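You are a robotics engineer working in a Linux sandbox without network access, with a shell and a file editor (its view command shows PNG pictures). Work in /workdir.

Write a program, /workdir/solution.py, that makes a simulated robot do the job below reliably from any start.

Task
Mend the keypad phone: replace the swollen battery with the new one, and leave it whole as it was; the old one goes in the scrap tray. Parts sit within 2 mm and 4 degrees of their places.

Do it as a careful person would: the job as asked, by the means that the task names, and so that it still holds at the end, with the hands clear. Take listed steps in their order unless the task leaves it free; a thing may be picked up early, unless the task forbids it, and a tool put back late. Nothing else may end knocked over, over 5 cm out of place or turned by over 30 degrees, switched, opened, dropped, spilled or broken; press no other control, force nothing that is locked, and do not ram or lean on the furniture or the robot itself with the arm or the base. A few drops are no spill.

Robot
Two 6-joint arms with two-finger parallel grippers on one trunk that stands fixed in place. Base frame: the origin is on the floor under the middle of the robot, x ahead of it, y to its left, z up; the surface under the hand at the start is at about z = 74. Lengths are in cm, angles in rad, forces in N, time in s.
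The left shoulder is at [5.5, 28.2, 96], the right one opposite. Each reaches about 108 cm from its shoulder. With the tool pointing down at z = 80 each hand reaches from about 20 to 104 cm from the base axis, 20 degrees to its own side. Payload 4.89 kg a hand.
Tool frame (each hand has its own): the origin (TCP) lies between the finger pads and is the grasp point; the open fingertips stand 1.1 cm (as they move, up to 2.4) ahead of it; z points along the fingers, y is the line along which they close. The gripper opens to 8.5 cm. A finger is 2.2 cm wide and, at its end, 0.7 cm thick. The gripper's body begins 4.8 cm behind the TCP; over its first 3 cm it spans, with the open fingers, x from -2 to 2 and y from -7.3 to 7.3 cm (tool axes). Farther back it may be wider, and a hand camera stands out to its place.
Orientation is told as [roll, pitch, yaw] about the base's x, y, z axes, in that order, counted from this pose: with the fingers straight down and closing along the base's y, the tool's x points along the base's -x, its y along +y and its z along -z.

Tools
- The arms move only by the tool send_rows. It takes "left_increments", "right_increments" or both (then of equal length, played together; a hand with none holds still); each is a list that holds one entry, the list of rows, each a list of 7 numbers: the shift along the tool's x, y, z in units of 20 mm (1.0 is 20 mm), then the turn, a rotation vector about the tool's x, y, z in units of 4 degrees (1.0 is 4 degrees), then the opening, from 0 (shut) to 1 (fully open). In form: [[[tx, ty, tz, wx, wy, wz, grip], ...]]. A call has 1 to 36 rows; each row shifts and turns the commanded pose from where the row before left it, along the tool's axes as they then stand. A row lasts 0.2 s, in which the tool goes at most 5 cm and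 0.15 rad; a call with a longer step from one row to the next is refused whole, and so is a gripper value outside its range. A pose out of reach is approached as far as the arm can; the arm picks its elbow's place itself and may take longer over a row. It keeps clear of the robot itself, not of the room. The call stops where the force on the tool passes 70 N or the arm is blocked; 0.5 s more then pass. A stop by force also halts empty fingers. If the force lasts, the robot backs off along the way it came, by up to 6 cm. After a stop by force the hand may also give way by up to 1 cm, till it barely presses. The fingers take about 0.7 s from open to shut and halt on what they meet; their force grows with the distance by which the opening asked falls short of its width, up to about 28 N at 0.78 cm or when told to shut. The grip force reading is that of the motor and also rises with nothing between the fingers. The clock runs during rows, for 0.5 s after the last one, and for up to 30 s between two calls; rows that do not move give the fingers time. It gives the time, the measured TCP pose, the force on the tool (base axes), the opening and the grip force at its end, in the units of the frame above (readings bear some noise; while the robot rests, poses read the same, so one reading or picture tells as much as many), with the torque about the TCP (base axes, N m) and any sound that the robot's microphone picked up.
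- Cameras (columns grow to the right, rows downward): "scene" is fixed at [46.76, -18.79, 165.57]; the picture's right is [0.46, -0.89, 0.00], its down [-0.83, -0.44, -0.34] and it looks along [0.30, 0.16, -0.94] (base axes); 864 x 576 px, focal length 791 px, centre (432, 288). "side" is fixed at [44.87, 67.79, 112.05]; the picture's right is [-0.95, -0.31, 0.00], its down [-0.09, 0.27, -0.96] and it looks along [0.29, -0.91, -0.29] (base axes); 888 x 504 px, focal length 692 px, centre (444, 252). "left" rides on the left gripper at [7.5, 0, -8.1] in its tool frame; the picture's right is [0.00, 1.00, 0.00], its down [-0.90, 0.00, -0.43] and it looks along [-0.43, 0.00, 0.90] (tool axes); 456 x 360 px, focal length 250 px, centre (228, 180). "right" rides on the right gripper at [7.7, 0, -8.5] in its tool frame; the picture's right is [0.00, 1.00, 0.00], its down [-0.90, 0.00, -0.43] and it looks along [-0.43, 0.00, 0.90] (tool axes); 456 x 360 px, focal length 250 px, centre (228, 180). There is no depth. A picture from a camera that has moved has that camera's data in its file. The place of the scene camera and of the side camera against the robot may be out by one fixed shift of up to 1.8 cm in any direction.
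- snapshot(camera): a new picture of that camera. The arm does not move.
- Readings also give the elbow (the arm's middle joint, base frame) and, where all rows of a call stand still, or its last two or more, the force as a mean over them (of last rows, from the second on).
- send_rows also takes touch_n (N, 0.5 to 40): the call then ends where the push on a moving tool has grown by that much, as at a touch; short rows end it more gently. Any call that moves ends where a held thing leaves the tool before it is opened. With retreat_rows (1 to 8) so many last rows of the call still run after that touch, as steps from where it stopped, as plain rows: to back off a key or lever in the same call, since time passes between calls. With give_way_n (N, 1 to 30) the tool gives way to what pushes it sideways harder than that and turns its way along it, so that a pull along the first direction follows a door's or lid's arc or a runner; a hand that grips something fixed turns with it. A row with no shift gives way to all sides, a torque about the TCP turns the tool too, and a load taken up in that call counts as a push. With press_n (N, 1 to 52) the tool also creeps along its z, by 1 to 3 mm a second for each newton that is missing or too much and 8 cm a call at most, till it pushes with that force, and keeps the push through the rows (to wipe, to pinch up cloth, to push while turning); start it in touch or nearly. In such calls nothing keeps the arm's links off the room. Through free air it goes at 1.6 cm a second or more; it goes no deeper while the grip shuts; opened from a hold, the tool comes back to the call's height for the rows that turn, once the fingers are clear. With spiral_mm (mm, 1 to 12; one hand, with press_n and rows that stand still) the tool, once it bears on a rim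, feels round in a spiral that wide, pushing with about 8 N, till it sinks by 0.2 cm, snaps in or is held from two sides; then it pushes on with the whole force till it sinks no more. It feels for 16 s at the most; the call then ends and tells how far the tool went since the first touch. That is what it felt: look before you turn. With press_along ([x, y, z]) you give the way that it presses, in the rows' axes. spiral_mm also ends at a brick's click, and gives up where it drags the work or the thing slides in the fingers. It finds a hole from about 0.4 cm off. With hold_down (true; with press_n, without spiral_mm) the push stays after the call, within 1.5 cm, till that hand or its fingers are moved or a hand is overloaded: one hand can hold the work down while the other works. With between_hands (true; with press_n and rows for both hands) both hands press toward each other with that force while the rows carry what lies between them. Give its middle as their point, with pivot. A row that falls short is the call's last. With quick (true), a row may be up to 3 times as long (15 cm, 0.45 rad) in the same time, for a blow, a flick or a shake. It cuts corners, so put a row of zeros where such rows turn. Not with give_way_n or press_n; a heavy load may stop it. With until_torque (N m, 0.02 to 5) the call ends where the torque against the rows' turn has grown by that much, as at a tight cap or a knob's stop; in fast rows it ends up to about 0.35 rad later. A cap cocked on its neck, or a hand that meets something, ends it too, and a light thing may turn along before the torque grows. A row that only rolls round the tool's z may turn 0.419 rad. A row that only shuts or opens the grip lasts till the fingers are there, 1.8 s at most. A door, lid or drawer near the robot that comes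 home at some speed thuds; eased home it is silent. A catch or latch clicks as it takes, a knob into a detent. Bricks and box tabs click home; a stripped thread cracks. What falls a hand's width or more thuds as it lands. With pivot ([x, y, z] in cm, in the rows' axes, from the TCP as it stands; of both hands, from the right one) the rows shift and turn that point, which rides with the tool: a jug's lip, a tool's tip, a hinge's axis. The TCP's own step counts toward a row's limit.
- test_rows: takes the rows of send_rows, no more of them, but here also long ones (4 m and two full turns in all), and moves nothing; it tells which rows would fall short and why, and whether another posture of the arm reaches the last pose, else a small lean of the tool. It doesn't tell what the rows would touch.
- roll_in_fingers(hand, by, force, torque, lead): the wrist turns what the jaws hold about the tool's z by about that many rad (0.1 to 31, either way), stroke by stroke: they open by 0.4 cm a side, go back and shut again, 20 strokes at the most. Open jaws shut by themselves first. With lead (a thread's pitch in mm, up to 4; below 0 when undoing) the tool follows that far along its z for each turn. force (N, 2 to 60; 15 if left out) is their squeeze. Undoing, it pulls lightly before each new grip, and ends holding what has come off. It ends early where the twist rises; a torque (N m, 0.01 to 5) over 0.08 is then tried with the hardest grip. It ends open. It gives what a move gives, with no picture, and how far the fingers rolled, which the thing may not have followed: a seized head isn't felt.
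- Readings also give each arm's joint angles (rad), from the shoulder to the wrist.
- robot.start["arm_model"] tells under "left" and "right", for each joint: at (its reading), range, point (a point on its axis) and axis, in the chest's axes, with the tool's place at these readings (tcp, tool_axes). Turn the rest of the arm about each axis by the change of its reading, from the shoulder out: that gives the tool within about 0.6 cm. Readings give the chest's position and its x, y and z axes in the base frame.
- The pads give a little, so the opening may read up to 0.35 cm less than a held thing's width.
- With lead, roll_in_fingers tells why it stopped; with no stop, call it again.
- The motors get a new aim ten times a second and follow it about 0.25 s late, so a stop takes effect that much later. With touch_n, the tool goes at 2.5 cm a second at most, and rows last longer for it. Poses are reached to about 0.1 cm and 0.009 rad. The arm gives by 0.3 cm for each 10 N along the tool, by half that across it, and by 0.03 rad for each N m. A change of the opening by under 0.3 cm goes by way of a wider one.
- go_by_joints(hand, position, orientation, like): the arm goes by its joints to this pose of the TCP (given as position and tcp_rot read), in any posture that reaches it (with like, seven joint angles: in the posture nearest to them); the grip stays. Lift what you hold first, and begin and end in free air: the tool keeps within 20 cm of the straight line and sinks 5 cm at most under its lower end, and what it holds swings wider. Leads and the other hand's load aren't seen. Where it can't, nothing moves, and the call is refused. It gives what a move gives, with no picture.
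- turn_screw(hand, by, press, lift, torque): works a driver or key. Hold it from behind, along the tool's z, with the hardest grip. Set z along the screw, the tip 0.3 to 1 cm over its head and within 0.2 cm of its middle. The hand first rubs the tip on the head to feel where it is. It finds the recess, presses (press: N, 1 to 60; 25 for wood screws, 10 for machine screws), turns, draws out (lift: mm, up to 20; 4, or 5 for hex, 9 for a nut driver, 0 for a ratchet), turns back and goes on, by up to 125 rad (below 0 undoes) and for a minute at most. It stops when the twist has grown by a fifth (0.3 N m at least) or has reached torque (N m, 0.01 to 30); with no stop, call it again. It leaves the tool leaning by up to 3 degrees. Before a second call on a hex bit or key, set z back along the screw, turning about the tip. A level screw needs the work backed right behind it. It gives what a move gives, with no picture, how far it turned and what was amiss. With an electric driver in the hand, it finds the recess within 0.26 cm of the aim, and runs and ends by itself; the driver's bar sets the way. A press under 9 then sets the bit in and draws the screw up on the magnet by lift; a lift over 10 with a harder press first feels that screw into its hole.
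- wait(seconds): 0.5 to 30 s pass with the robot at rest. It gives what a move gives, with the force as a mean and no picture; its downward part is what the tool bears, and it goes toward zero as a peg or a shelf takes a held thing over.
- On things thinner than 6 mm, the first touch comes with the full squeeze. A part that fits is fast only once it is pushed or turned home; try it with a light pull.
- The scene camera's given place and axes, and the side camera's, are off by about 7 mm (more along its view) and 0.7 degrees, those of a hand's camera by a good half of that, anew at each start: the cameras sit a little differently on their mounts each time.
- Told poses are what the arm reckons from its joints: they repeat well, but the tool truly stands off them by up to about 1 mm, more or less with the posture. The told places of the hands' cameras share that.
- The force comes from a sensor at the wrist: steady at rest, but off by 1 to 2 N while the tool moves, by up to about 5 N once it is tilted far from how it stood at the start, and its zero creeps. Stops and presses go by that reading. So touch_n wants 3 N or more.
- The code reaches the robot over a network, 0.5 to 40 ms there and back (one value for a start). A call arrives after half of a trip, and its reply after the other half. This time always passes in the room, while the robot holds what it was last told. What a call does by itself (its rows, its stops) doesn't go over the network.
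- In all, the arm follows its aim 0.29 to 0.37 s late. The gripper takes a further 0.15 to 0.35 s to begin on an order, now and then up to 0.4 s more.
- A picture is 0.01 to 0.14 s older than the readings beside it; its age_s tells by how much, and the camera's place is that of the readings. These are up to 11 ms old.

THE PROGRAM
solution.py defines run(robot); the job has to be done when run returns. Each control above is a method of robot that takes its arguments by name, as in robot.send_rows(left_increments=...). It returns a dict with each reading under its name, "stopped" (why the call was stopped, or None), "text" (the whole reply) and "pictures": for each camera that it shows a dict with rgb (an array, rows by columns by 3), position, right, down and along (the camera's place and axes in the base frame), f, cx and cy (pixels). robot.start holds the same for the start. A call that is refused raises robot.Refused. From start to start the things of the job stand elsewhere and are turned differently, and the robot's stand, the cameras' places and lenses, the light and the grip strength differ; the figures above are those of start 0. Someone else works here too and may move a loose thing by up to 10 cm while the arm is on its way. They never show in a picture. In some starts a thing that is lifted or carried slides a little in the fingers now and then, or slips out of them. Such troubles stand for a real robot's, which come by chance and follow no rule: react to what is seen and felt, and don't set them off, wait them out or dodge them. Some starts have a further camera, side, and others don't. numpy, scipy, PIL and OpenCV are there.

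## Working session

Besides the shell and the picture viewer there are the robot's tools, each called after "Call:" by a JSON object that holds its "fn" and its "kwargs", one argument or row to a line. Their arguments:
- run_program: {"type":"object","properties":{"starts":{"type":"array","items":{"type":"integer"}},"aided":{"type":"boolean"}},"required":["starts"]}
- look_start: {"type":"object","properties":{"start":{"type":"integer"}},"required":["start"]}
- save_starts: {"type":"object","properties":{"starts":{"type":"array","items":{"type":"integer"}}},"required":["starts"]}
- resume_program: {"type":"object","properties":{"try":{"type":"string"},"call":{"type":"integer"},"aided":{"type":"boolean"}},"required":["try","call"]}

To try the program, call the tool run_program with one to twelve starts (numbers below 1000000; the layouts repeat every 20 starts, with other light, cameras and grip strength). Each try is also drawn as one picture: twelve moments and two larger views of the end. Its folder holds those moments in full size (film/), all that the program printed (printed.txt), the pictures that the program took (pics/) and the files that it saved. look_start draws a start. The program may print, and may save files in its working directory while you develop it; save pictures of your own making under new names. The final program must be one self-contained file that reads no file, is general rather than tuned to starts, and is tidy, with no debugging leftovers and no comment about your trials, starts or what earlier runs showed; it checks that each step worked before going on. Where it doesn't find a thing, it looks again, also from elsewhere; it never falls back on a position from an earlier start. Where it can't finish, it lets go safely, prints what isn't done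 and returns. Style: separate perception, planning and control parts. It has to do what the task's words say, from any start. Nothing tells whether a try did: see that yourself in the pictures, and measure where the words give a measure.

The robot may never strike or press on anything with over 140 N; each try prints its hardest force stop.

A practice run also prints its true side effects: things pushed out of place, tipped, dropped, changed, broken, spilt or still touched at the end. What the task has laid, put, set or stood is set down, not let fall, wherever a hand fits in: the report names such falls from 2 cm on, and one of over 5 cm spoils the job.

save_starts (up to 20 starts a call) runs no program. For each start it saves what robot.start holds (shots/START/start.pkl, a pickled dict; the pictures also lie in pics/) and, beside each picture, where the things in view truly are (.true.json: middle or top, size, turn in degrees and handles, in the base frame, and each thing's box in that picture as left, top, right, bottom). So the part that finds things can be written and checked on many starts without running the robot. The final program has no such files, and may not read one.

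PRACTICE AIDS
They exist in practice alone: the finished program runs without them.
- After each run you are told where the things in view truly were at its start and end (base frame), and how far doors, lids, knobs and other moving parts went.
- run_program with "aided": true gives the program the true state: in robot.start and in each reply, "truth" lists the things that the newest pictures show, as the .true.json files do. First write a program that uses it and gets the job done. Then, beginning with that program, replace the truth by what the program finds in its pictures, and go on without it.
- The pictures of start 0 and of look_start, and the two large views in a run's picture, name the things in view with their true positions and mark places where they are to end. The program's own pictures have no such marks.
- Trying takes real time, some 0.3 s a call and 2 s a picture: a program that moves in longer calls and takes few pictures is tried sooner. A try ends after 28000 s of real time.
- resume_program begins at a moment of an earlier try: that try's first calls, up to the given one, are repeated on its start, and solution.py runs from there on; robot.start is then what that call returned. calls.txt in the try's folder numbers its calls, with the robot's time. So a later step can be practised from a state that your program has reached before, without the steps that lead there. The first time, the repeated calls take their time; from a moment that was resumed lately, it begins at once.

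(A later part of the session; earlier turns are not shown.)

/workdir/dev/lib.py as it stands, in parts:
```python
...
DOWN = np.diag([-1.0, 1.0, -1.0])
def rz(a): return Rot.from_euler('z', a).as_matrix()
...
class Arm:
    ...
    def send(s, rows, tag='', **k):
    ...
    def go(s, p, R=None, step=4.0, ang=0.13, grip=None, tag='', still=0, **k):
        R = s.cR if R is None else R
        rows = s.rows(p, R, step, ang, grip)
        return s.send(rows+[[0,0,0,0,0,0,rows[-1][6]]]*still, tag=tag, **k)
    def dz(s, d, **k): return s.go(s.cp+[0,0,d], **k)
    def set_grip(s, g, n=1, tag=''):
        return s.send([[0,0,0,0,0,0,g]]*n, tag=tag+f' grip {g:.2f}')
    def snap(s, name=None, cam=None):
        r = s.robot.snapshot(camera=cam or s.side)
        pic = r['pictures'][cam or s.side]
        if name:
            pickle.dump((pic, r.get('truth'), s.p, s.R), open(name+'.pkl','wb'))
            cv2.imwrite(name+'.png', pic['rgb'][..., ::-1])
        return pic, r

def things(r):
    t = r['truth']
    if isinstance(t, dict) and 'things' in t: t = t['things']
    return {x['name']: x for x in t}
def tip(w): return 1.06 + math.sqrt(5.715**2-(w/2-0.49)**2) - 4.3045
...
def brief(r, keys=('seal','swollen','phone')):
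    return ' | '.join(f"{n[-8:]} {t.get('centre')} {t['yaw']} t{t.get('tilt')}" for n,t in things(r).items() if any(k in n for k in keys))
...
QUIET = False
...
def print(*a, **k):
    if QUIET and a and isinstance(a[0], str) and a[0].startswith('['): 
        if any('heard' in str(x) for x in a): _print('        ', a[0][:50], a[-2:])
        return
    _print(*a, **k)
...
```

View /workdir/view/m.png

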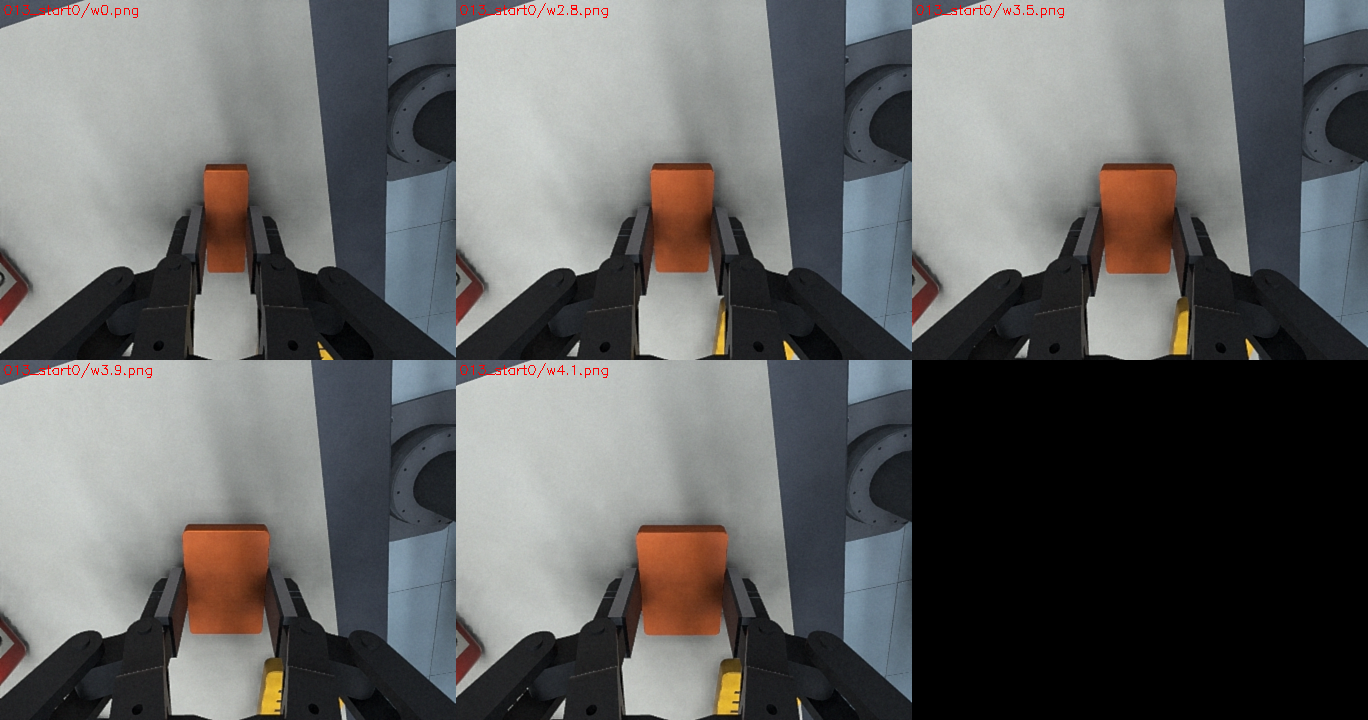

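```bash
cd /workdir; cat > dev/ex10.py <<'EOF'
def run(robot):
    global QUIET; QUIET = True
    a = Arm(robot, 'right')
    k = 0
    a.dz(4)
    for (w, h, lift, wait) in [(4.1,0.12,1.2,0),(4.1,0.12,1.2,1),(4.0,0.12,1.2,0),(4.0,0.12,1.2,1),(4.1,0.12,2,0),(4.1,0.4,1.2,0),(4.0,0.4,1.2,0),(4.15,0.12,1.2,0)]:
        pic, r = a.snap(); t = things(r)['battery seal']; sv = np.array(t['centre']); yaw = math.radians(t['yaw'])
        print('TRY', w, h, lift, wait, brief(r))
        if abs(sv[2]-75.45) > 0.2: return
        R = rz(yaw+math.pi)@DOWN
        a.go([sv[0],sv[1],80], R, grip=5.3/8.5)
        a.go([sv[0],sv[1],75+h+tip(w)], R, step=1)
        a.set_grip(w/8.5); L = [(a.width, a.gf)]
        z0 = a.cp[2]
        a.send([[0,0,-lift/2,0,0,0,w/8.5]]+[[0,0,-0.01,0,0,0,w/8.5]]*wait+[[0,0,-0.01,0,0,0,0]]*4); L.append((a.width, a.gf))
        pic, r = a.snap(f'e{k}'); k+=1
        t = things(r).get('battery seal')
        print('    ', L, 'tip', round(a.p[2]-tip(a.width),2), t and t['foot_top_z'], brief(r))
        if a.width > 1 and a.width < 3:
            a.go([sv[0],sv[1],a.cp[2]-(t['foot_top_z'][0]-75.7)], step=0.5)
            a.set_grip(4.5/8.5)
            pic, r = a.snap(); print('     released', brief(r))
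        elif a.width >= 3:
            a.go([sv[0],sv[1],z0+0.1], step=0.5)
        a.set_grip(5.5/8.5); a.dz(3)
        pic, r = a.snap(); print('     open', brief(r))
        a.set_grip(0.2)
        a.go([sv[0],sv[1],76.3+tip(1.7)])
        a.dz(-1, step=0.1, touch_n=8); print('     pressed at', round(a.p[2]-tip(a.width),2))
        a.dz(4, grip=0.2); a.set_grip(5.3/8.5)
EOF
cat dev/lib.py dev/ex10.py > solution.py
```

```text
(no output)
```

Call:
{"fn": "resume_program", "kwargs": {
  "try": "005_start0",
  "call": 42,
  "aided": true
}}

```text
start 0: the program ran to its end; ended at 183 s after 113 calls; force stops 0; side effects: none; picture: runs/014_start0/film.png
truly, at the start (base frame, cm): keypad phone middle [70.4, -7.8, 75.0], turned -107.0 degrees; new battery middle [75.0, 8.5, 75.6], turned -95.0 degrees; yellow back cover middle [70.0, -9.2, 75.5], turned -107.0 degrees; scrap top [77.5, -27.0, 74.4], turned -90.0 degrees; winding rod middle [80.6, 26.9, 79.2], turned -90.0 degrees; chuck body middle [67.5, 27.0, 75.4], turned -90.0 degrees; ball bearing middle [61.2, 27.0, 75.5], turned -90.0 degrees; tool housing middle [80.5, 20.0, 79.0], turned -90.0 degrees; collet middle [67.5, 20.0, 75.1], turned -90.0 degrees; knurled chuck nut middle [74.0, 23.5, 75.3], turned -90.0 degrees; nose piece middle [61.2, 20.0, 75.6], turned -90.0 degrees; grey parts board middle [71.0, 23.5, 75.4], turned -90.0 degrees; battery board middle [75.0, 8.5, 74.6], turned -95.0 degrees; scrap tray middle [77.5, -27.0, 75.2], turned -90.0 degrees; gearbox middle [80.5, 50.0, 76.6], turned -90.0 degrees; leaflet middle [98.4, 38.5, 87.3], turned -90.0 degrees
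truly, at the end (base frame, cm): keypad phone middle [66.9, -10.4, 75.0], turned -120.0 degrees; new battery middle [75.0, 8.5, 75.6], turned -95.0 degrees; battery seal middle [66.2, -11.6, 75.4], turned -120.0 degrees; yellow back cover middle [56.0, -11.9, 74.5], turned -107.0 degrees; scrap top [77.5, -27.0, 74.4], turned -90.0 degrees; tool housing middle [80.5, 20.0, 79.0], turned -90.0 degrees; scrap tray middle [77.5, -27.0, 75.2], turned -90.0 degrees; battery board middle [75.0, 8.5, 74.6], turned -95.0 degrees; collet middle [67.5, 20.0, 75.1], turned -90.0 degrees; knurled chuck nut middle [74.0, 23.5, 75.3], turned -90.0 degrees; winding rod middle [80.6, 26.9, 79.2], turned -90.0 degrees; nose piece middle [61.2, 20.0, 75.6], turned -90.0 degrees; grey parts board middle [71.0, 23.5, 75.4], turned -90.0 degrees; chuck body middle [67.5, 27.0, 75.4], turned -90.0 degrees; ball bearing middle [61.2, 27.0, 75.5], turned -90.0 degrees; leaflet middle [100.4, -19.2, 87.3], turned -104.0 degrees
open ad phone [70.4, -7.9, 75.0] -107.0 t0 | ery seal [70.0, -9.3, 75.4] -107.0 t0
     pressed at 75.89
TRY 4.1 0.12 1.2 1 ad phone [70.4, -7.9, 75.0] -107.0 t0 | ery seal [69.9, -9.3, 75.4] -107.0 t0
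     [(4.07, 0.5), (0.0, 18.2)] tip 76.18 [75.0, 75.9] ad phone [70.2, -8.0, 75.0] -107.0 t0 | ery seal [69.8, -9.3, 75.4] -107.0 t0
     open ad phone [70.2, -8.0, 75.0] -107.0 t0 | ery seal [69.8, -9.3, 75.4] -107.0 t0
     pressed at 75.85
TRY 4.0 0.12 1.2 0 ad phone [69.0, -9.0, 75.0] -114.0 t0 | ery seal [68.5, -10.3, 75.4] -114.0 t0
     [(4.03, 0.4), (0.0, 22.7)] tip 76.16 [75.0, 75.9] ad phone [69.0, -9.1, 75.0] -114.0 t0 | ery seal [68.4, -10.4, 75.4] -114.0 t0
     open ad phone [69.0, -9.1, 75.0] -114.0 t0 | ery seal [68.4, -10.4, 75.4] -114.0 t0
     pressed at 75.88
TRY 4.0 0.12 1.2 1 ad phone [68.6, -9.0, 75.0] -114.0 t0 | ery seal [68.0, -10.3, 75.4] -114.0 t0
     [(4.07, 0.4), (0.0, 19.6)] tip 76.17 [75.0, 75.9] ad phone [68.6, -9.0, 75.0] -114.0 t0 | ery seal [68.0, -10.3, 75.4] -114.0 t0
     open ad phone [68.6, -9.0, 75.0] -114.0 t0 | ery seal [68.0, -10.3, 75.4] -114.0 t0
     pressed at 75.88
TRY 4.1 0.12 2 0 ad phone [68.5, -9.0, 75.0] -114.0 t0 | ery seal [68.0, -10.3, 75.4] -114.0 t0
     [(4.18, 1.0), (0.0, 15.3)] tip 76.9 [75.0, 75.9] ad phone [68.5, -9.1, 75.0] -114.0 t0 | ery seal [67.9, -10.4, 75.4] -114.0 t0
     open ad phone [68.5, -9.1, 75.0] -114.0 t0 | ery seal [67.9, -10.4, 75.4] -114.0 t0
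     pressed at 75.87
TRY 4.1 0.4 1.2 0 ad phone [68.4, -9.2, 75.0] -114.0 t0 | ery seal [67.8, -10.4, 75.4] -114.0 t0
     [(4.1, 0.8), (0.0, 17.0)] tip 76.52 [75.0, 75.9] ad phone [68.3, -9.2, 75.0] -114.0 t0 | ery seal [67.8, -10.4, 75.4] -114.0 t0
     open ad phone [68.3, -9.2, 75.0] -114.0 t0 | ery seal [67.8, -10.4, 75.4] -114.0 t0
     pressed at 75.86
TRY 4.0 0.4 1.2 0 ad phone [68.3, -9.4, 75.0] -114.0 t0 | ery seal [67.8, -10.7, 75.4] -114.0 t0
     [(4.0, 0.4), (0.0, 22.3)] tip 76.44 [75.0, 75.9] ad phone [68.3, -9.5, 75.0] -114.0 t0 | ery seal [67.7, -10.7, 75.4] -114.0 t0
     open ad phone [68.3, -9.5, 75.0] -114.0 t0 | ery seal [67.7, -10.7, 75.4] -114.0 t0
     pressed at 75.88
TRY 4.15 0.12 1.2 0 ad phone [67.0, -10.3, 75.0] -120.0 t0 | ery seal [66.3, -11.5, 75.4] -120.0 t0
     [(4.25, 0.6), (0.0, 22.4)] tip 76.18 [75.0, 75.9] ad phone [67.0, -10.3, 75.0] -120.0 t0 | ery seal [66.3, -11.5, 75.4] -120.0 t0
     open ad phone [67.0, -10.3, 75.0] -120.0 t0 | ery seal [66.3, -11.5, 75.4] -120.0 t0
     pressed at 75.87
```

```bash
cd /workdir; R=$(ls -d runs/* | tail -1); cut -c1-200 $R/printed.txt | sed 's/ad phone \[70.4, -7.9, 75.0\] -107.0 t0/P/'
```

```text
TRY 4.1 0.12 1.2 0 P | ery seal [70.0, -9.2, 75.4] -107.0 t0
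     [(4.18, 0.8), (0.0, 15.2)] tip 76.21 [75.0, 75.9] P | ery seal [70.0, -9.3, 75.4] -107.0 t0
     open P | ery seal [70.0, -9.3, 75.4] -107.0 t0
     pressed at 75.89
TRY 4.1 0.12 1.2 1 P | ery seal [69.9, -9.3, 75.4] -107.0 t0
     [(4.07, 0.5), (0.0, 18.2)] tip 76.18 [75.0, 75.9] ad phone [70.2, -8.0, 75.0] -107.0 t0 | ery seal [69.8, -9.3, 75.4] -107.0 t0
     open ad phone [70.2, -8.0, 75.0] -107.0 t0 | ery seal [69.8, -9.3, 75.4] -107.0 t0
     pressed at 75.85
TRY 4.0 0.12 1.2 0 ad phone [69.0, -9.0, 75.0] -114.0 t0 | ery seal [68.5, -10.3, 75.4] -114.0 t0
     [(4.03, 0.4), (0.0, 22.7)] tip 76.16 [75.0, 75.9] ad phone [69.0, -9.1, 75.0] -114.0 t0 | ery seal [68.4, -10.4, 75.4] -114.0 t0
     open ad phone [69.0, -9.1, 75.0] -114.0 t0 | ery seal [68.4, -10.4, 75.4] -114.0 t0
     pressed at 75.88
TRY 4.0 0.12 1.2 1 ad phone [68.6, -9.0, 75.0] -114.0 t0 | ery seal [68.0, -10.3, 75.4] -114.0 t0
     [(4.07, 0.4), (0.0, 19.6)] tip 76.17 [75.0, 75.9] ad phone [68.6, -9.0, 75.0] -114.0 t0 | ery seal [68.0, -10.3, 75.4] -114.0 t0
     open ad phone [68.6, -9.0, 75.0] -114.0 t0 | ery seal [68.0, -10.3, 75.4] -114.0 t0
     pressed at 75.88
TRY 4.1 0.12 2 0 ad phone [68.5, -9.0, 75.0] -114.0 t0 | ery seal [68.0, -10.3, 75.4] -114.0 t0
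     [(4.18, 1.0), (0.0, 15.3)] tip 76.9 [75.0, 75.9] ad phone [68.5, -9.1, 75.0] -114.0 t0 | ery seal [67.9, -10.4, 75.4] -114.0 t0
     open ad phone [68.5, -9.1, 75.0] -114.0 t0 | ery seal [67.9, -10.4, 75.4] -114.0 t0
     pressed at 75.87
TRY 4.1 0.4 1.2 0 ad phone [68.4, -9.2, 75.0] -114.0 t0 | ery seal [67.8, -10.4, 75.4] -114.0 t0
     [(4.1, 0.8), (0.0, 17.0)] tip 76.52 [75.0, 75.9] ad phone [68.3, -9.2, 75.0] -114.0 t0 | ery seal [67.8, -10.4, 75.4] -114.0 t0
     open ad phone [68.3, -9.2, 75.0] -114.0 t0 | ery seal [67.8, -10.4, 75.4] -114.0 t0
     pressed at 75.86
TRY 4.0 0.4 1.2 0 ad phone [68.3, -9.4, 75.0] -114.0 t0 | ery seal [67.8, -10.7, 75.4] -114.0 t0
     [(4.0, 0.4), (0.0, 22.3)] tip 76.44 [75.0, 75.9] ad phone [68.3, -9.5, 75.0] -114.0 t0 | ery seal [67.7, -10.7, 75.4] -114.0 t0
     open ad phone [68.3, -9.5, 75.0] -114.0 t0 | ery seal [67.7, -10.7, 75.4] -114.0 t0
     pressed at 75.88
TRY 4.15 0.12 1.2 0 ad phone [67.0, -10.3, 75.0] -120.0 t0 | ery seal [66.3, -11.5, 75.4] -120.0 t0
     [(4.25, 0.6), (0.0, 22.4)] tip 76.18 [75.0, 75.9] ad phone [67.0, -10.3, 75.0] -120.0 t0 | ery seal [66.3, -11.5, 75.4] -120.0 t0
     open ad phone [67.0, -10.3, 75.0] -120.0 t0 | ery seal [66.3, -11.5, 75.4] -120.0 t0
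     pressed at 75.87
```

```bash
cd /workdir; cat > dev/ex11.py <<'EOF'
def run(robot):
    global QUIET; QUIET = True
    a = Arm(robot, 'right')
    k = 0
    a.go([56,-2,83], grip=5.3/8.5)
    bat = None
    trials = [(4.3,w,h,wait) for rep in range(2) for h in (0.1,0.55) for w in (4.15,4.05,3.95) for wait in (0,1)] 
    trials += [(6.3,w,h,wait) for h in (0.1,0.55) for w in (6.15,6.05,5.95) for wait in (0,1)] 
    for (size, w, h, wait) in trials:
        pic, r = a.snap(); T = things(r); t = T['battery seal']; sv = np.array(t['centre']); yaw = math.radians(t['yaw'])
        if abs(sv[2]-74.45) > 0.1 or 'swollen battery' in T: print('STOP', brief(r)); return
        R = rz(yaw+(math.pi if size<5 else math.pi/2))@DOWN
        a.go([sv[0],sv[1],79], R, grip=(size+0.8)/8.5)
        a.go([sv[0],sv[1],74+h+tip(w)], R, step=1)
        a.set_grip(w/8.5); L = [(a.width, a.gf)]
        z0 = a.cp[2]; lift = 1.0
        a.send([[0,0,-lift/2,0,0,0,w/8.5]]+[[0,0,-0.01,0,0,0,w/8.5]]*wait+[[0,0,-0.01,0,0,0,0]]*4); L.append((a.width, a.gf))
        pic, r = a.snap(f'e{k}'); k+=1
        t = things(r).get('battery seal')
        res = 'slip' if a.width < 1 else 'ALONE' if a.width < size-1.2 else 'pair'
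        print(size, w, h, wait, res, L, 'tip', round(a.p[2]-tip(a.width),2), t and t['foot_top_z'], brief(r, ('seal','swollen')))
        if res == 'ALONE':
            b = things(r)['swollen battery']['centre']
            a.go(a.cp+[b[0]-t['centre'][0], b[1]-t['centre'][1], 74.7-t['foot_top_z'][0]], step=0.5)
            a.set_grip((size+0.2)/8.5)
        elif res == 'pair':
            a.go([sv[0],sv[1],z0+0.1], step=0.5)
        a.set_grip((size+1)/8.5); a.dz(3)
EOF
cat dev/lib.py dev/ex11.py > solution.py
```

```text
(no output)
```

Call:
{"fn": "resume_program", "kwargs": {
  "try": "008_start0",
  "call": 66,
  "aided": true
}}

```text
start 0: the program ran to its end; ended at 101 s after 12 calls; force stops 0; side effects: kp seal is still touched; picture: runs/015_start0/film.png
truly, at the start (base frame, cm): keypad phone middle [70.4, -7.8, 75.0], turned -107.0 degrees; new battery middle [75.0, 8.5, 75.6], turned -95.0 degrees; yellow back cover middle [70.0, -9.2, 75.5], turned -107.0 degrees; scrap top [77.5, -27.0, 74.4], turned -90.0 degrees; winding rod middle [80.6, 26.9, 79.2], turned -90.0 degrees; chuck body middle [67.5, 27.0, 75.4], turned -90.0 degrees; ball bearing middle [61.2, 27.0, 75.5], turned -90.0 degrees; tool housing middle [80.5, 20.0, 79.0], turned -90.0 degrees; collet middle [67.5, 20.0, 75.1], turned -90.0 degrees; knurled chuck nut middle [74.0, 23.5, 75.3], turned -90.0 degrees; nose piece middle [61.2, 20.0, 75.6], turned -90.0 degrees; grey parts board middle [71.0, 23.5, 75.4], turned -90.0 degrees; battery board middle [75.0, 8.5, 74.6], turned -95.0 degrees; scrap tray middle [77.5, -27.0, 75.2], turned -90.0 degrees; gearbox middle [80.5, 50.0, 76.6], turned -90.0 degrees; leaflet middle [98.4, 38.5, 87.3],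 turned -90.0 degrees
truly, at the end (base frame, cm): keypad phone middle [70.2, -7.8, 75.0], turned -107.0 degrees; new battery middle [75.0, 8.5, 75.6], turned -95.0 degrees; battery seal middle [54.7, -0.7, 76.9], turned -79.0 degrees; yellow back cover middle [56.0, -11.9, 74.5], turned -107.0 degrees; swollen battery middle [55.8, -2.0, 74.3], turned -107.0 degrees; scrap top [77.5, -27.0, 74.4], turned -90.0 degrees; tool housing middle [80.5, 20.0, 79.0], turned -90.0 degrees; battery board middle [75.0, 8.5, 74.6], turned -95.0 degrees; collet middle [67.5, 20.0, 75.1], turned -90.0 degrees; knurled chuck nut middle [74.0, 23.5, 75.3], turned -90.0 degrees; winding rod middle [80.6, 26.9, 79.2], turned -90.0 degrees; nose piece middle [61.2, 20.0, 75.6], turned -90.0 degrees; grey parts board middle [71.0, 23.5, 75.4], turned -90.0 degrees; chuck body middle [67.5, 27.0, 75.4], turned -90.0 degrees; ball bearing middle [61.2, 27.0, 75.5], turned -90.0 degrees; scrap tray middle [77.5, -27.0, 75.2], turned -90.0 degrees
4.3 4.15 0.1 0 ALONE [(4.25, 0.9), (2.09, 27.8)] tip 75.05 [74.6, 75.5] ery seal [56.1, -2.0, 75.1] -107.0 t0 |  battery [55.9, -2.0, 74.3] -107.0 t0
STOP ad phone [70.2, -7.8, 75.0] -107.0 t0 | ery seal [54.7, -0.7, 76.9] -79.0 t32 |  battery [55.8, -2.0, 74.3] -107.0 t0
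```

```bash
cd /workdir; R=$(ls -d runs/* | tail -1); cut -c1-200 $R/printed.txt
```

```text
4.3 4.15 0.1 0 ALONE [(4.25, 0.9), (2.09, 27.8)] tip 75.05 [74.6, 75.5] ery seal [56.1, -2.0, 75.1] -107.0 t0 |  battery [55.9, -2.0, 74.3] -107.0 t0
STOP ad phone [70.2, -7.8, 75.0] -107.0 t0 | ery seal [54.7, -0.7, 76.9] -79.0 t32 |  battery [55.8, -2.0, 74.3] -107.0 t0
```

```bash
cd /workdir && ls && ls dev runs && cat dev/lib.py && cat dev/ex11.py
```

```text
dev
pics
runs
shots
solution.py
start0
view
dev:
ex1.py
ex10.py
ex11.py
ex2.py
ex3.py
ex4.py
ex5.py
ex6.py
ex7.py
ex8.py
ex9.py
lib.py
mont.py

runs:
002_start0
003_start0
004_start0
005_start0
006_start0
007_start0
008_start0
009_start0
010_start0
011_start0
012_start0
013_start0
014_start0
015_start0
import math, pickle
import numpy as np
import cv2
from scipy.spatial.transform import Rotation as Rot
np.set_printoptions(precision=2, suppress=True, linewidth=200)
DOWN = np.diag([-1.0, 1.0, -1.0])
def rz(a): return Rot.from_euler('z', a).as_matrix()
def ry(a): return Rot.from_euler('y', a).as_matrix()
def rx(a): return Rot.from_euler('x', a).as_matrix()

class Arm:
    def __init__(s, robot, side):
        s.robot, s.side = robot, side
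        s.take(robot.start); s.grip = min(1, s.width/8.5) if s.gf < 8 else 0
        s.cp, s.cR = s.p.copy(), s.R.copy()
    def take(s, r):
        s.r = r
        s.p = np.array(r[s.side+'_position'], float)
        s.R = Rot.from_euler('xyz', r[s.side+'_tcp_rot']).as_matrix() @ DOWN
        s.F = np.array(r.get(s.side+'_mean force', r[s.side+'_force'])); s.T = np.array(r[s.side+'_ft_torque'])
        s.width = r[s.side+'_grip_width']; s.gf = r[s.side+'_grip_force']
    def rows(s, p, R, step=4.0, ang=0.13, grip=None):
        p0, R0 = s.cp, s.cR
        g = s.grip if grip is None else grip
        d = np.asarray(p, float)-p0
        w = Rot.from_matrix(R0.T@R).as_rotvec()
        n = max(1, math.ceil(np.linalg.norm(d)/step), math.ceil(np.linalg.norm(w)/ang))
        out = []
        for i in range(n):
            Ri = R0@Rot.from_rotvec(w*i/n).as_matrix()
            out.append([*map(float, Ri.T@d/n/2), *map(float, w/n/math.radians(4)), float(g)])
        return out
    def send(s, rows, tag='', **k):
        for i in range(0, len(rows), 36):
            r = s.robot.send_rows(**{s.side+'_increments': [rows[i:i+36]]}, **k)
            s.take(r); s.grip = rows[i:i+36][-1][6]
            p0 = s.cp.copy()
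            for row in rows[i:i+36]:
                s.cp = s.cp + s.cR@np.array(row[:3])*2
                s.cR = s.cR@Rot.from_rotvec(np.array(row[3:6])*math.radians(4)).as_matrix()
            if r['stopped'] or 'press_n' in k:
                d = s.cp-p0
                if np.linalg.norm(d) > 1e-6 and 'press_n' not in k:
                    d /= np.linalg.norm(d); s.cp = p0 + d*(d@(s.p-p0))
                else: s.cp = s.p.copy()
                break
        o = 'left' if s.side=='right' else 'right'
        extra = r['text'].split('chest axes')[-1].split('\n',1)[1:] 
        print(f"[{r['clock']:.1f}] {s.side[0]} {tag} p={s.p} e={s.p-s.cp} er={Rot.from_matrix(s.R@s.cR.T).as_rotvec()*1000} F={s.F} T={s.T} w={s.width} gf={s.gf} oF={r[o+'_force']}", *[e.replace('\n',' | ')[:230] for e in extra], {k: v for k, v in r.items() if 'sound' in k} or '')
        return r
    def go(s, p, R=None, step=4.0, ang=0.13, grip=None, tag='', still=0, **k):
        R = s.cR if R is None else R
        rows = s.rows(p, R, step, ang, grip)
        return s.send(rows+[[0,0,0,0,0,0,rows[-1][6]]]*still, tag=tag, **k)
    def dz(s, d, **k): return s.go(s.cp+[0,0,d], **k)
    def set_grip(s, g, n=1, tag=''):
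        return s.send([[0,0,0,0,0,0,g]]*n, tag=tag+f' grip {g:.2f}')
    def snap(s, name=None, cam=None):
        r = s.robot.snapshot(camera=cam or s.side)
        pic = r['pictures'][cam or s.side]
        if name:
            pickle.dump((pic, r.get('truth'), s.p, s.R), open(name+'.pkl','wb'))
            cv2.imwrite(name+'.png', pic['rgb'][..., ::-1])
        return pic, r

def things(r):
    t = r['truth']
    if isinstance(t, dict) and 'things' in t: t = t['things']
    return {x['name']: x for x in t}
def tip(w): return 1.06 + math.sqrt(5.715**2-(w/2-0.49)**2) - 4.3045
def show(r, keys=('phone','cover','batter','shield','plate','inner','orange')):
    for n,t in things(r).items():
        if any(k in n for k in keys): print('     ', n, t.get('centre', t.get('top')), t['size'], t['yaw'], t.get('tilt'), t.get('foot_top_z'))
CAM = np.array([7.7,0,-8.5]); AL = np.array([-0.43,0,0.9]); AL/=np.linalg.norm(AL)
def view(a, target, dist, R, name):
    p = np.asarray(target) - R@AL*dist - R@CAM
    a.go(p, R)
    return a.snap(name)
def brief(r, keys=('seal','swollen','phone')):
    return ' | '.join(f"{n[-8:]} {t.get('centre')} {t['yaw']} t{t.get('tilt')}" for n,t in things(r).items() if any(k in n for k in keys))
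def heard(r):
    return [l for l in r['text'].split('\n') if 'heard' in l]
QUIET = False
_print = print
def print(*a, **k):
    if QUIET and a and isinstance(a[0], str) and a[0].startswith('['): 
        if any('heard' in str(x) for x in a): _print('        ', a[0][:50], a[-2:])
        return
    _print(*a, **k)
def seal_w(pic, z):
    """width and length of the orange blob's top, in the picture's axes"""
    im = pic['rgb'].astype(float)
    s = (im[...,0]-im[...,2])/(im.sum(2)+20)
    m = ((s>0.33)&(im[...,1]<0.62*im[...,0])).astype(np.uint8)
    n, lab, st, cen = cv2.connectedComponentsWithStats(m)
    if n < 2: return None
    k = 1+np.argmax(st[1:,4]); ys, xs = np.nonzero(lab==k)
    d = pic['along']+np.outer((xs-pic['cx'])/pic['f'], pic['right'])+np.outer((ys-pic['cy'])/pic['f'], pic['down'])
    P = pic['position']+d*((z-pic['position'][2])/d[:,2])[:,None]
    ex = np.array(pic['right'][:2]); ey = np.array([-ex[1], ex[0]])
    a = P[:,:2]@ex; b = P[:,:2]@ey
    return round(float(a.max()-a.min()),2), round(float(b.max()-b.min()),2)
def run(robot):
    global QUIET; QUIET = True
    a = Arm(robot, 'right')
    k = 0
    a.go([56,-2,83], grip=5.3/8.5)
    bat = None
    trials = [(4.3,w,h,wait) for rep in range(2) for h in (0.1,0.55) for w in (4.15,4.05,3.95) for wait in (0,1)] 
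    trials += [(6.3,w,h,wait) for h in (0.1,0.55) for w in (6.15,6.05,5.95) for wait in (0,1)] 
    for (size, w, h, wait) in trials:
        pic, r = a.snap(); T = things(r); t = T['battery seal']; sv = np.array(t['centre']); yaw = math.radians(t['yaw'])
        if abs(sv[2]-74.45) > 0.1 or 'swollen battery' in T: print('STOP', brief(r)); return
        R = rz(yaw+(math.pi if size<5 else math.pi/2))@DOWN
        a.go([sv[0],sv[1],79], R, grip=(size+0.8)/8.5)
        a.go([sv[0],sv[1],74+h+tip(w)], R, step=1)
        a.set_grip(w/8.5); L = [(a.width, a.gf)]
        z0 = a.cp[2]; lift = 1.0
        a.send([[0,0,-lift/2,0,0,0,w/8.5]]+[[0,0,-0.01,0,0,0,w/8.5]]*wait+[[0,0,-0.01,0,0,0,0]]*4); L.append((a.width, a.gf))
        pic, r = a.snap(f'e{k}'); k+=1
        t = things(r).get('battery seal')
        res = 'slip' if a.width < 1 else 'ALONE' if a.width < size-1.2 else 'pair'
        print(size, w, h, wait, res, L, 'tip', round(a.p[2]-tip(a.width),2), t and t['foot_top_z'], brief(r, ('seal','swollen')))
        if res == 'ALONE':
            b = things(r)['swollen battery']['centre']
            a.go(a.cp+[b[0]-t['centre'][0], b[1]-t['centre'][1], 74.7-t['foot_top_z'][0]], step=0.5)
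            a.set_grip((size+0.2)/8.5)
        elif res == 'pair':
            a.go([sv[0],sv[1],z0+0.1], step=0.5)
        a.set_grip((size+1)/8.5); a.dz(3)
```

```bash
cd /workdir && ls runs/015_start0 runs/015_start0/* | head -80 && cat runs/015_start0/printed.txt | tail -60
```

```text
runs/015_start0/calls.txt
runs/015_start0/e0.pkl
runs/015_start0/e0.png
runs/015_start0/film.png
runs/015_start0/printed.txt
runs/015_start0/solution.py

runs/015_start0:
calls.txt
e0.pkl
e0.png
film
film.png
pics
printed.txt
solution.py

runs/015_start0/film:
00_86s.png
01_86s.png
02_92s.png
03_92s.png
04_92s.png
05_92s.png
06_98s.png
07_98s.png
08_98s.png
09_98s.png
10_101s.png
11_101s.png

runs/015_start0/pics:
086_right.json
086_right.png
092_right.json
092_right.png
098_right.json
098_right.png
4.3 4.15 0.1 0 ALONE [(4.25, 0.9), (2.09, 27.8)] tip 75.05 [74.6, 75.5] ery seal [56.1, -2.0, 75.1] -107.0 t0 |  battery [55.9, -2.0, 74.3] -107.0 t0
STOP ad phone [70.2, -7.8, 75.0] -107.0 t0 | ery seal [54.7, -0.7, 76.9] -79.0 t32 |  battery [55.8, -2.0, 74.3] -107.0 t0
```

View /workdir/runs/015_start0/film.png

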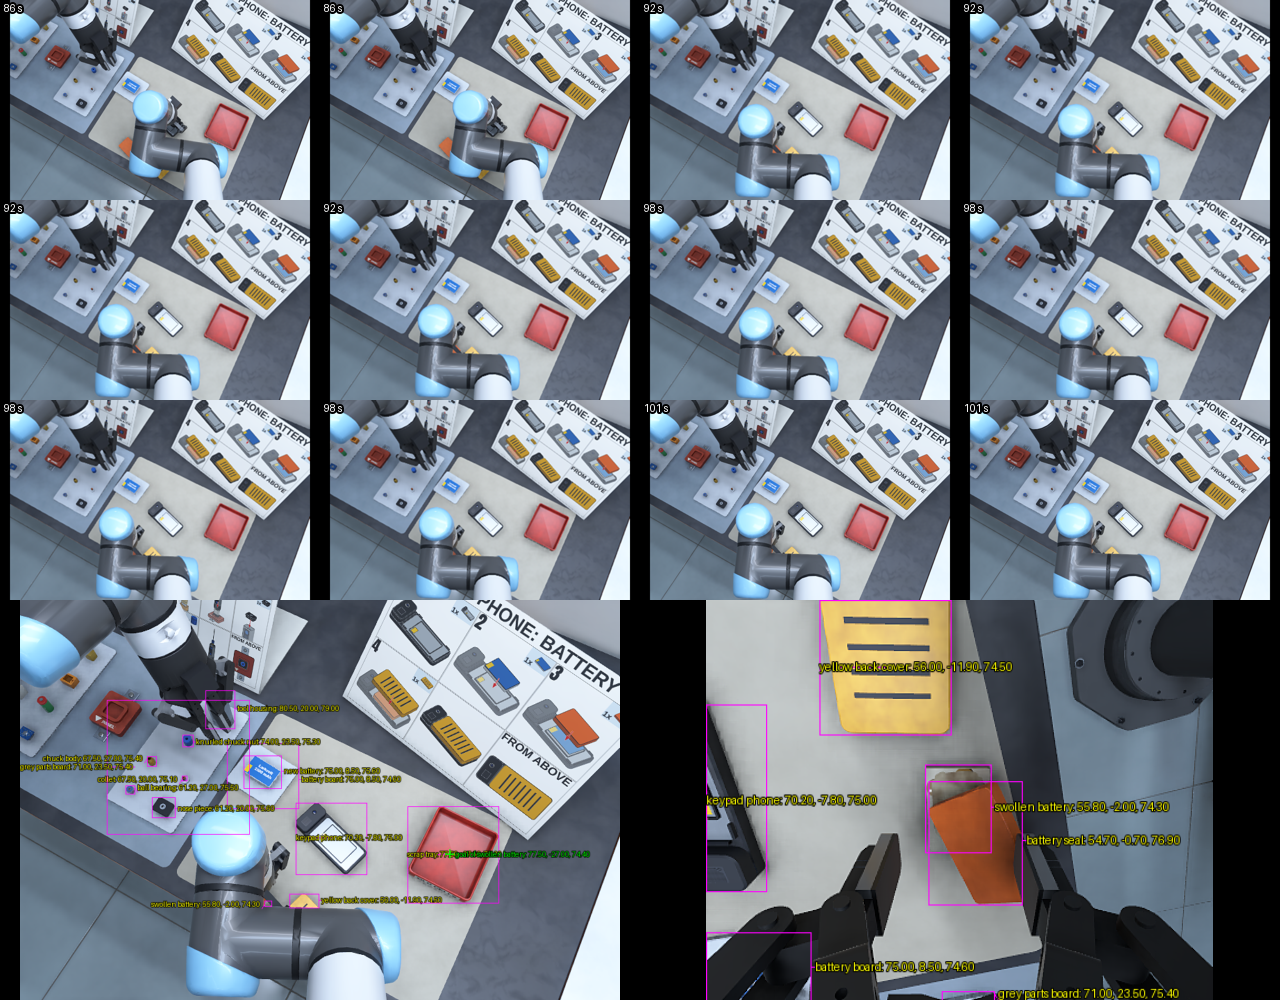

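```bash
cd /workdir && cat dev/mont.py; python3 dev/mont.py view/m.png 1.5 3 runs/015_start0/pics/086_right.png runs/015_start0/pics/092_right.png runs/015_start0/pics/098_right.png; cat runs/015_start0/calls.txt | tail -20
```

```text
import sys, cv2, numpy as np
# usage: mont.py out scale cols files...
out, sc, cols = sys.argv[1], float(sys.argv[2]), int(sys.argv[3])
ims=[cv2.imread(f) for f in sys.argv[4:]]
ims=[cv2.resize(i,None,fx=sc,fy=sc,interpolation=cv2.INTER_CUBIC if sc>1 else cv2.INTER_AREA) for i in ims]
h=max(i.shape[0] for i in ims); w=max(i.shape[1] for i in ims)
rows=(len(ims)+cols-1)//cols
M=np.zeros((rows*h,cols*w,3),np.uint8)
for k,i in enumerate(ims):
    M[k//cols*h:k//cols*h+i.shape[0],k%cols*w:k%cols*w+i.shape[1]]=i
    cv2.putText(M,'/'.join(sys.argv[4+k].split('/')[-2:]),(k%cols*w+3,k//cols*h+14),0,0.45,(0,0,255),1)
cv2.imwrite(out,M)
59 80.0 s send_rows
60 80.0 s snapshot
61 81.8 s send_rows
62 81.8 s snapshot
63 82.8 s send_rows
64 86.1 s send_rows
65 86.1 s snapshot
66 89.3 s send_rows
67 90.7 s send_rows
68 90.7 s snapshot
69 92.2 s send_rows
70 93.4 s send_rows
71 94.7 s send_rows
72 96.9 s send_rows
73 96.9 s snapshot
74 97.7 s send_rows
75 99.2 s send_rows
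76 100.2 s send_rows
77 101.0 s send_rows
78 101.0 s snapshot
```

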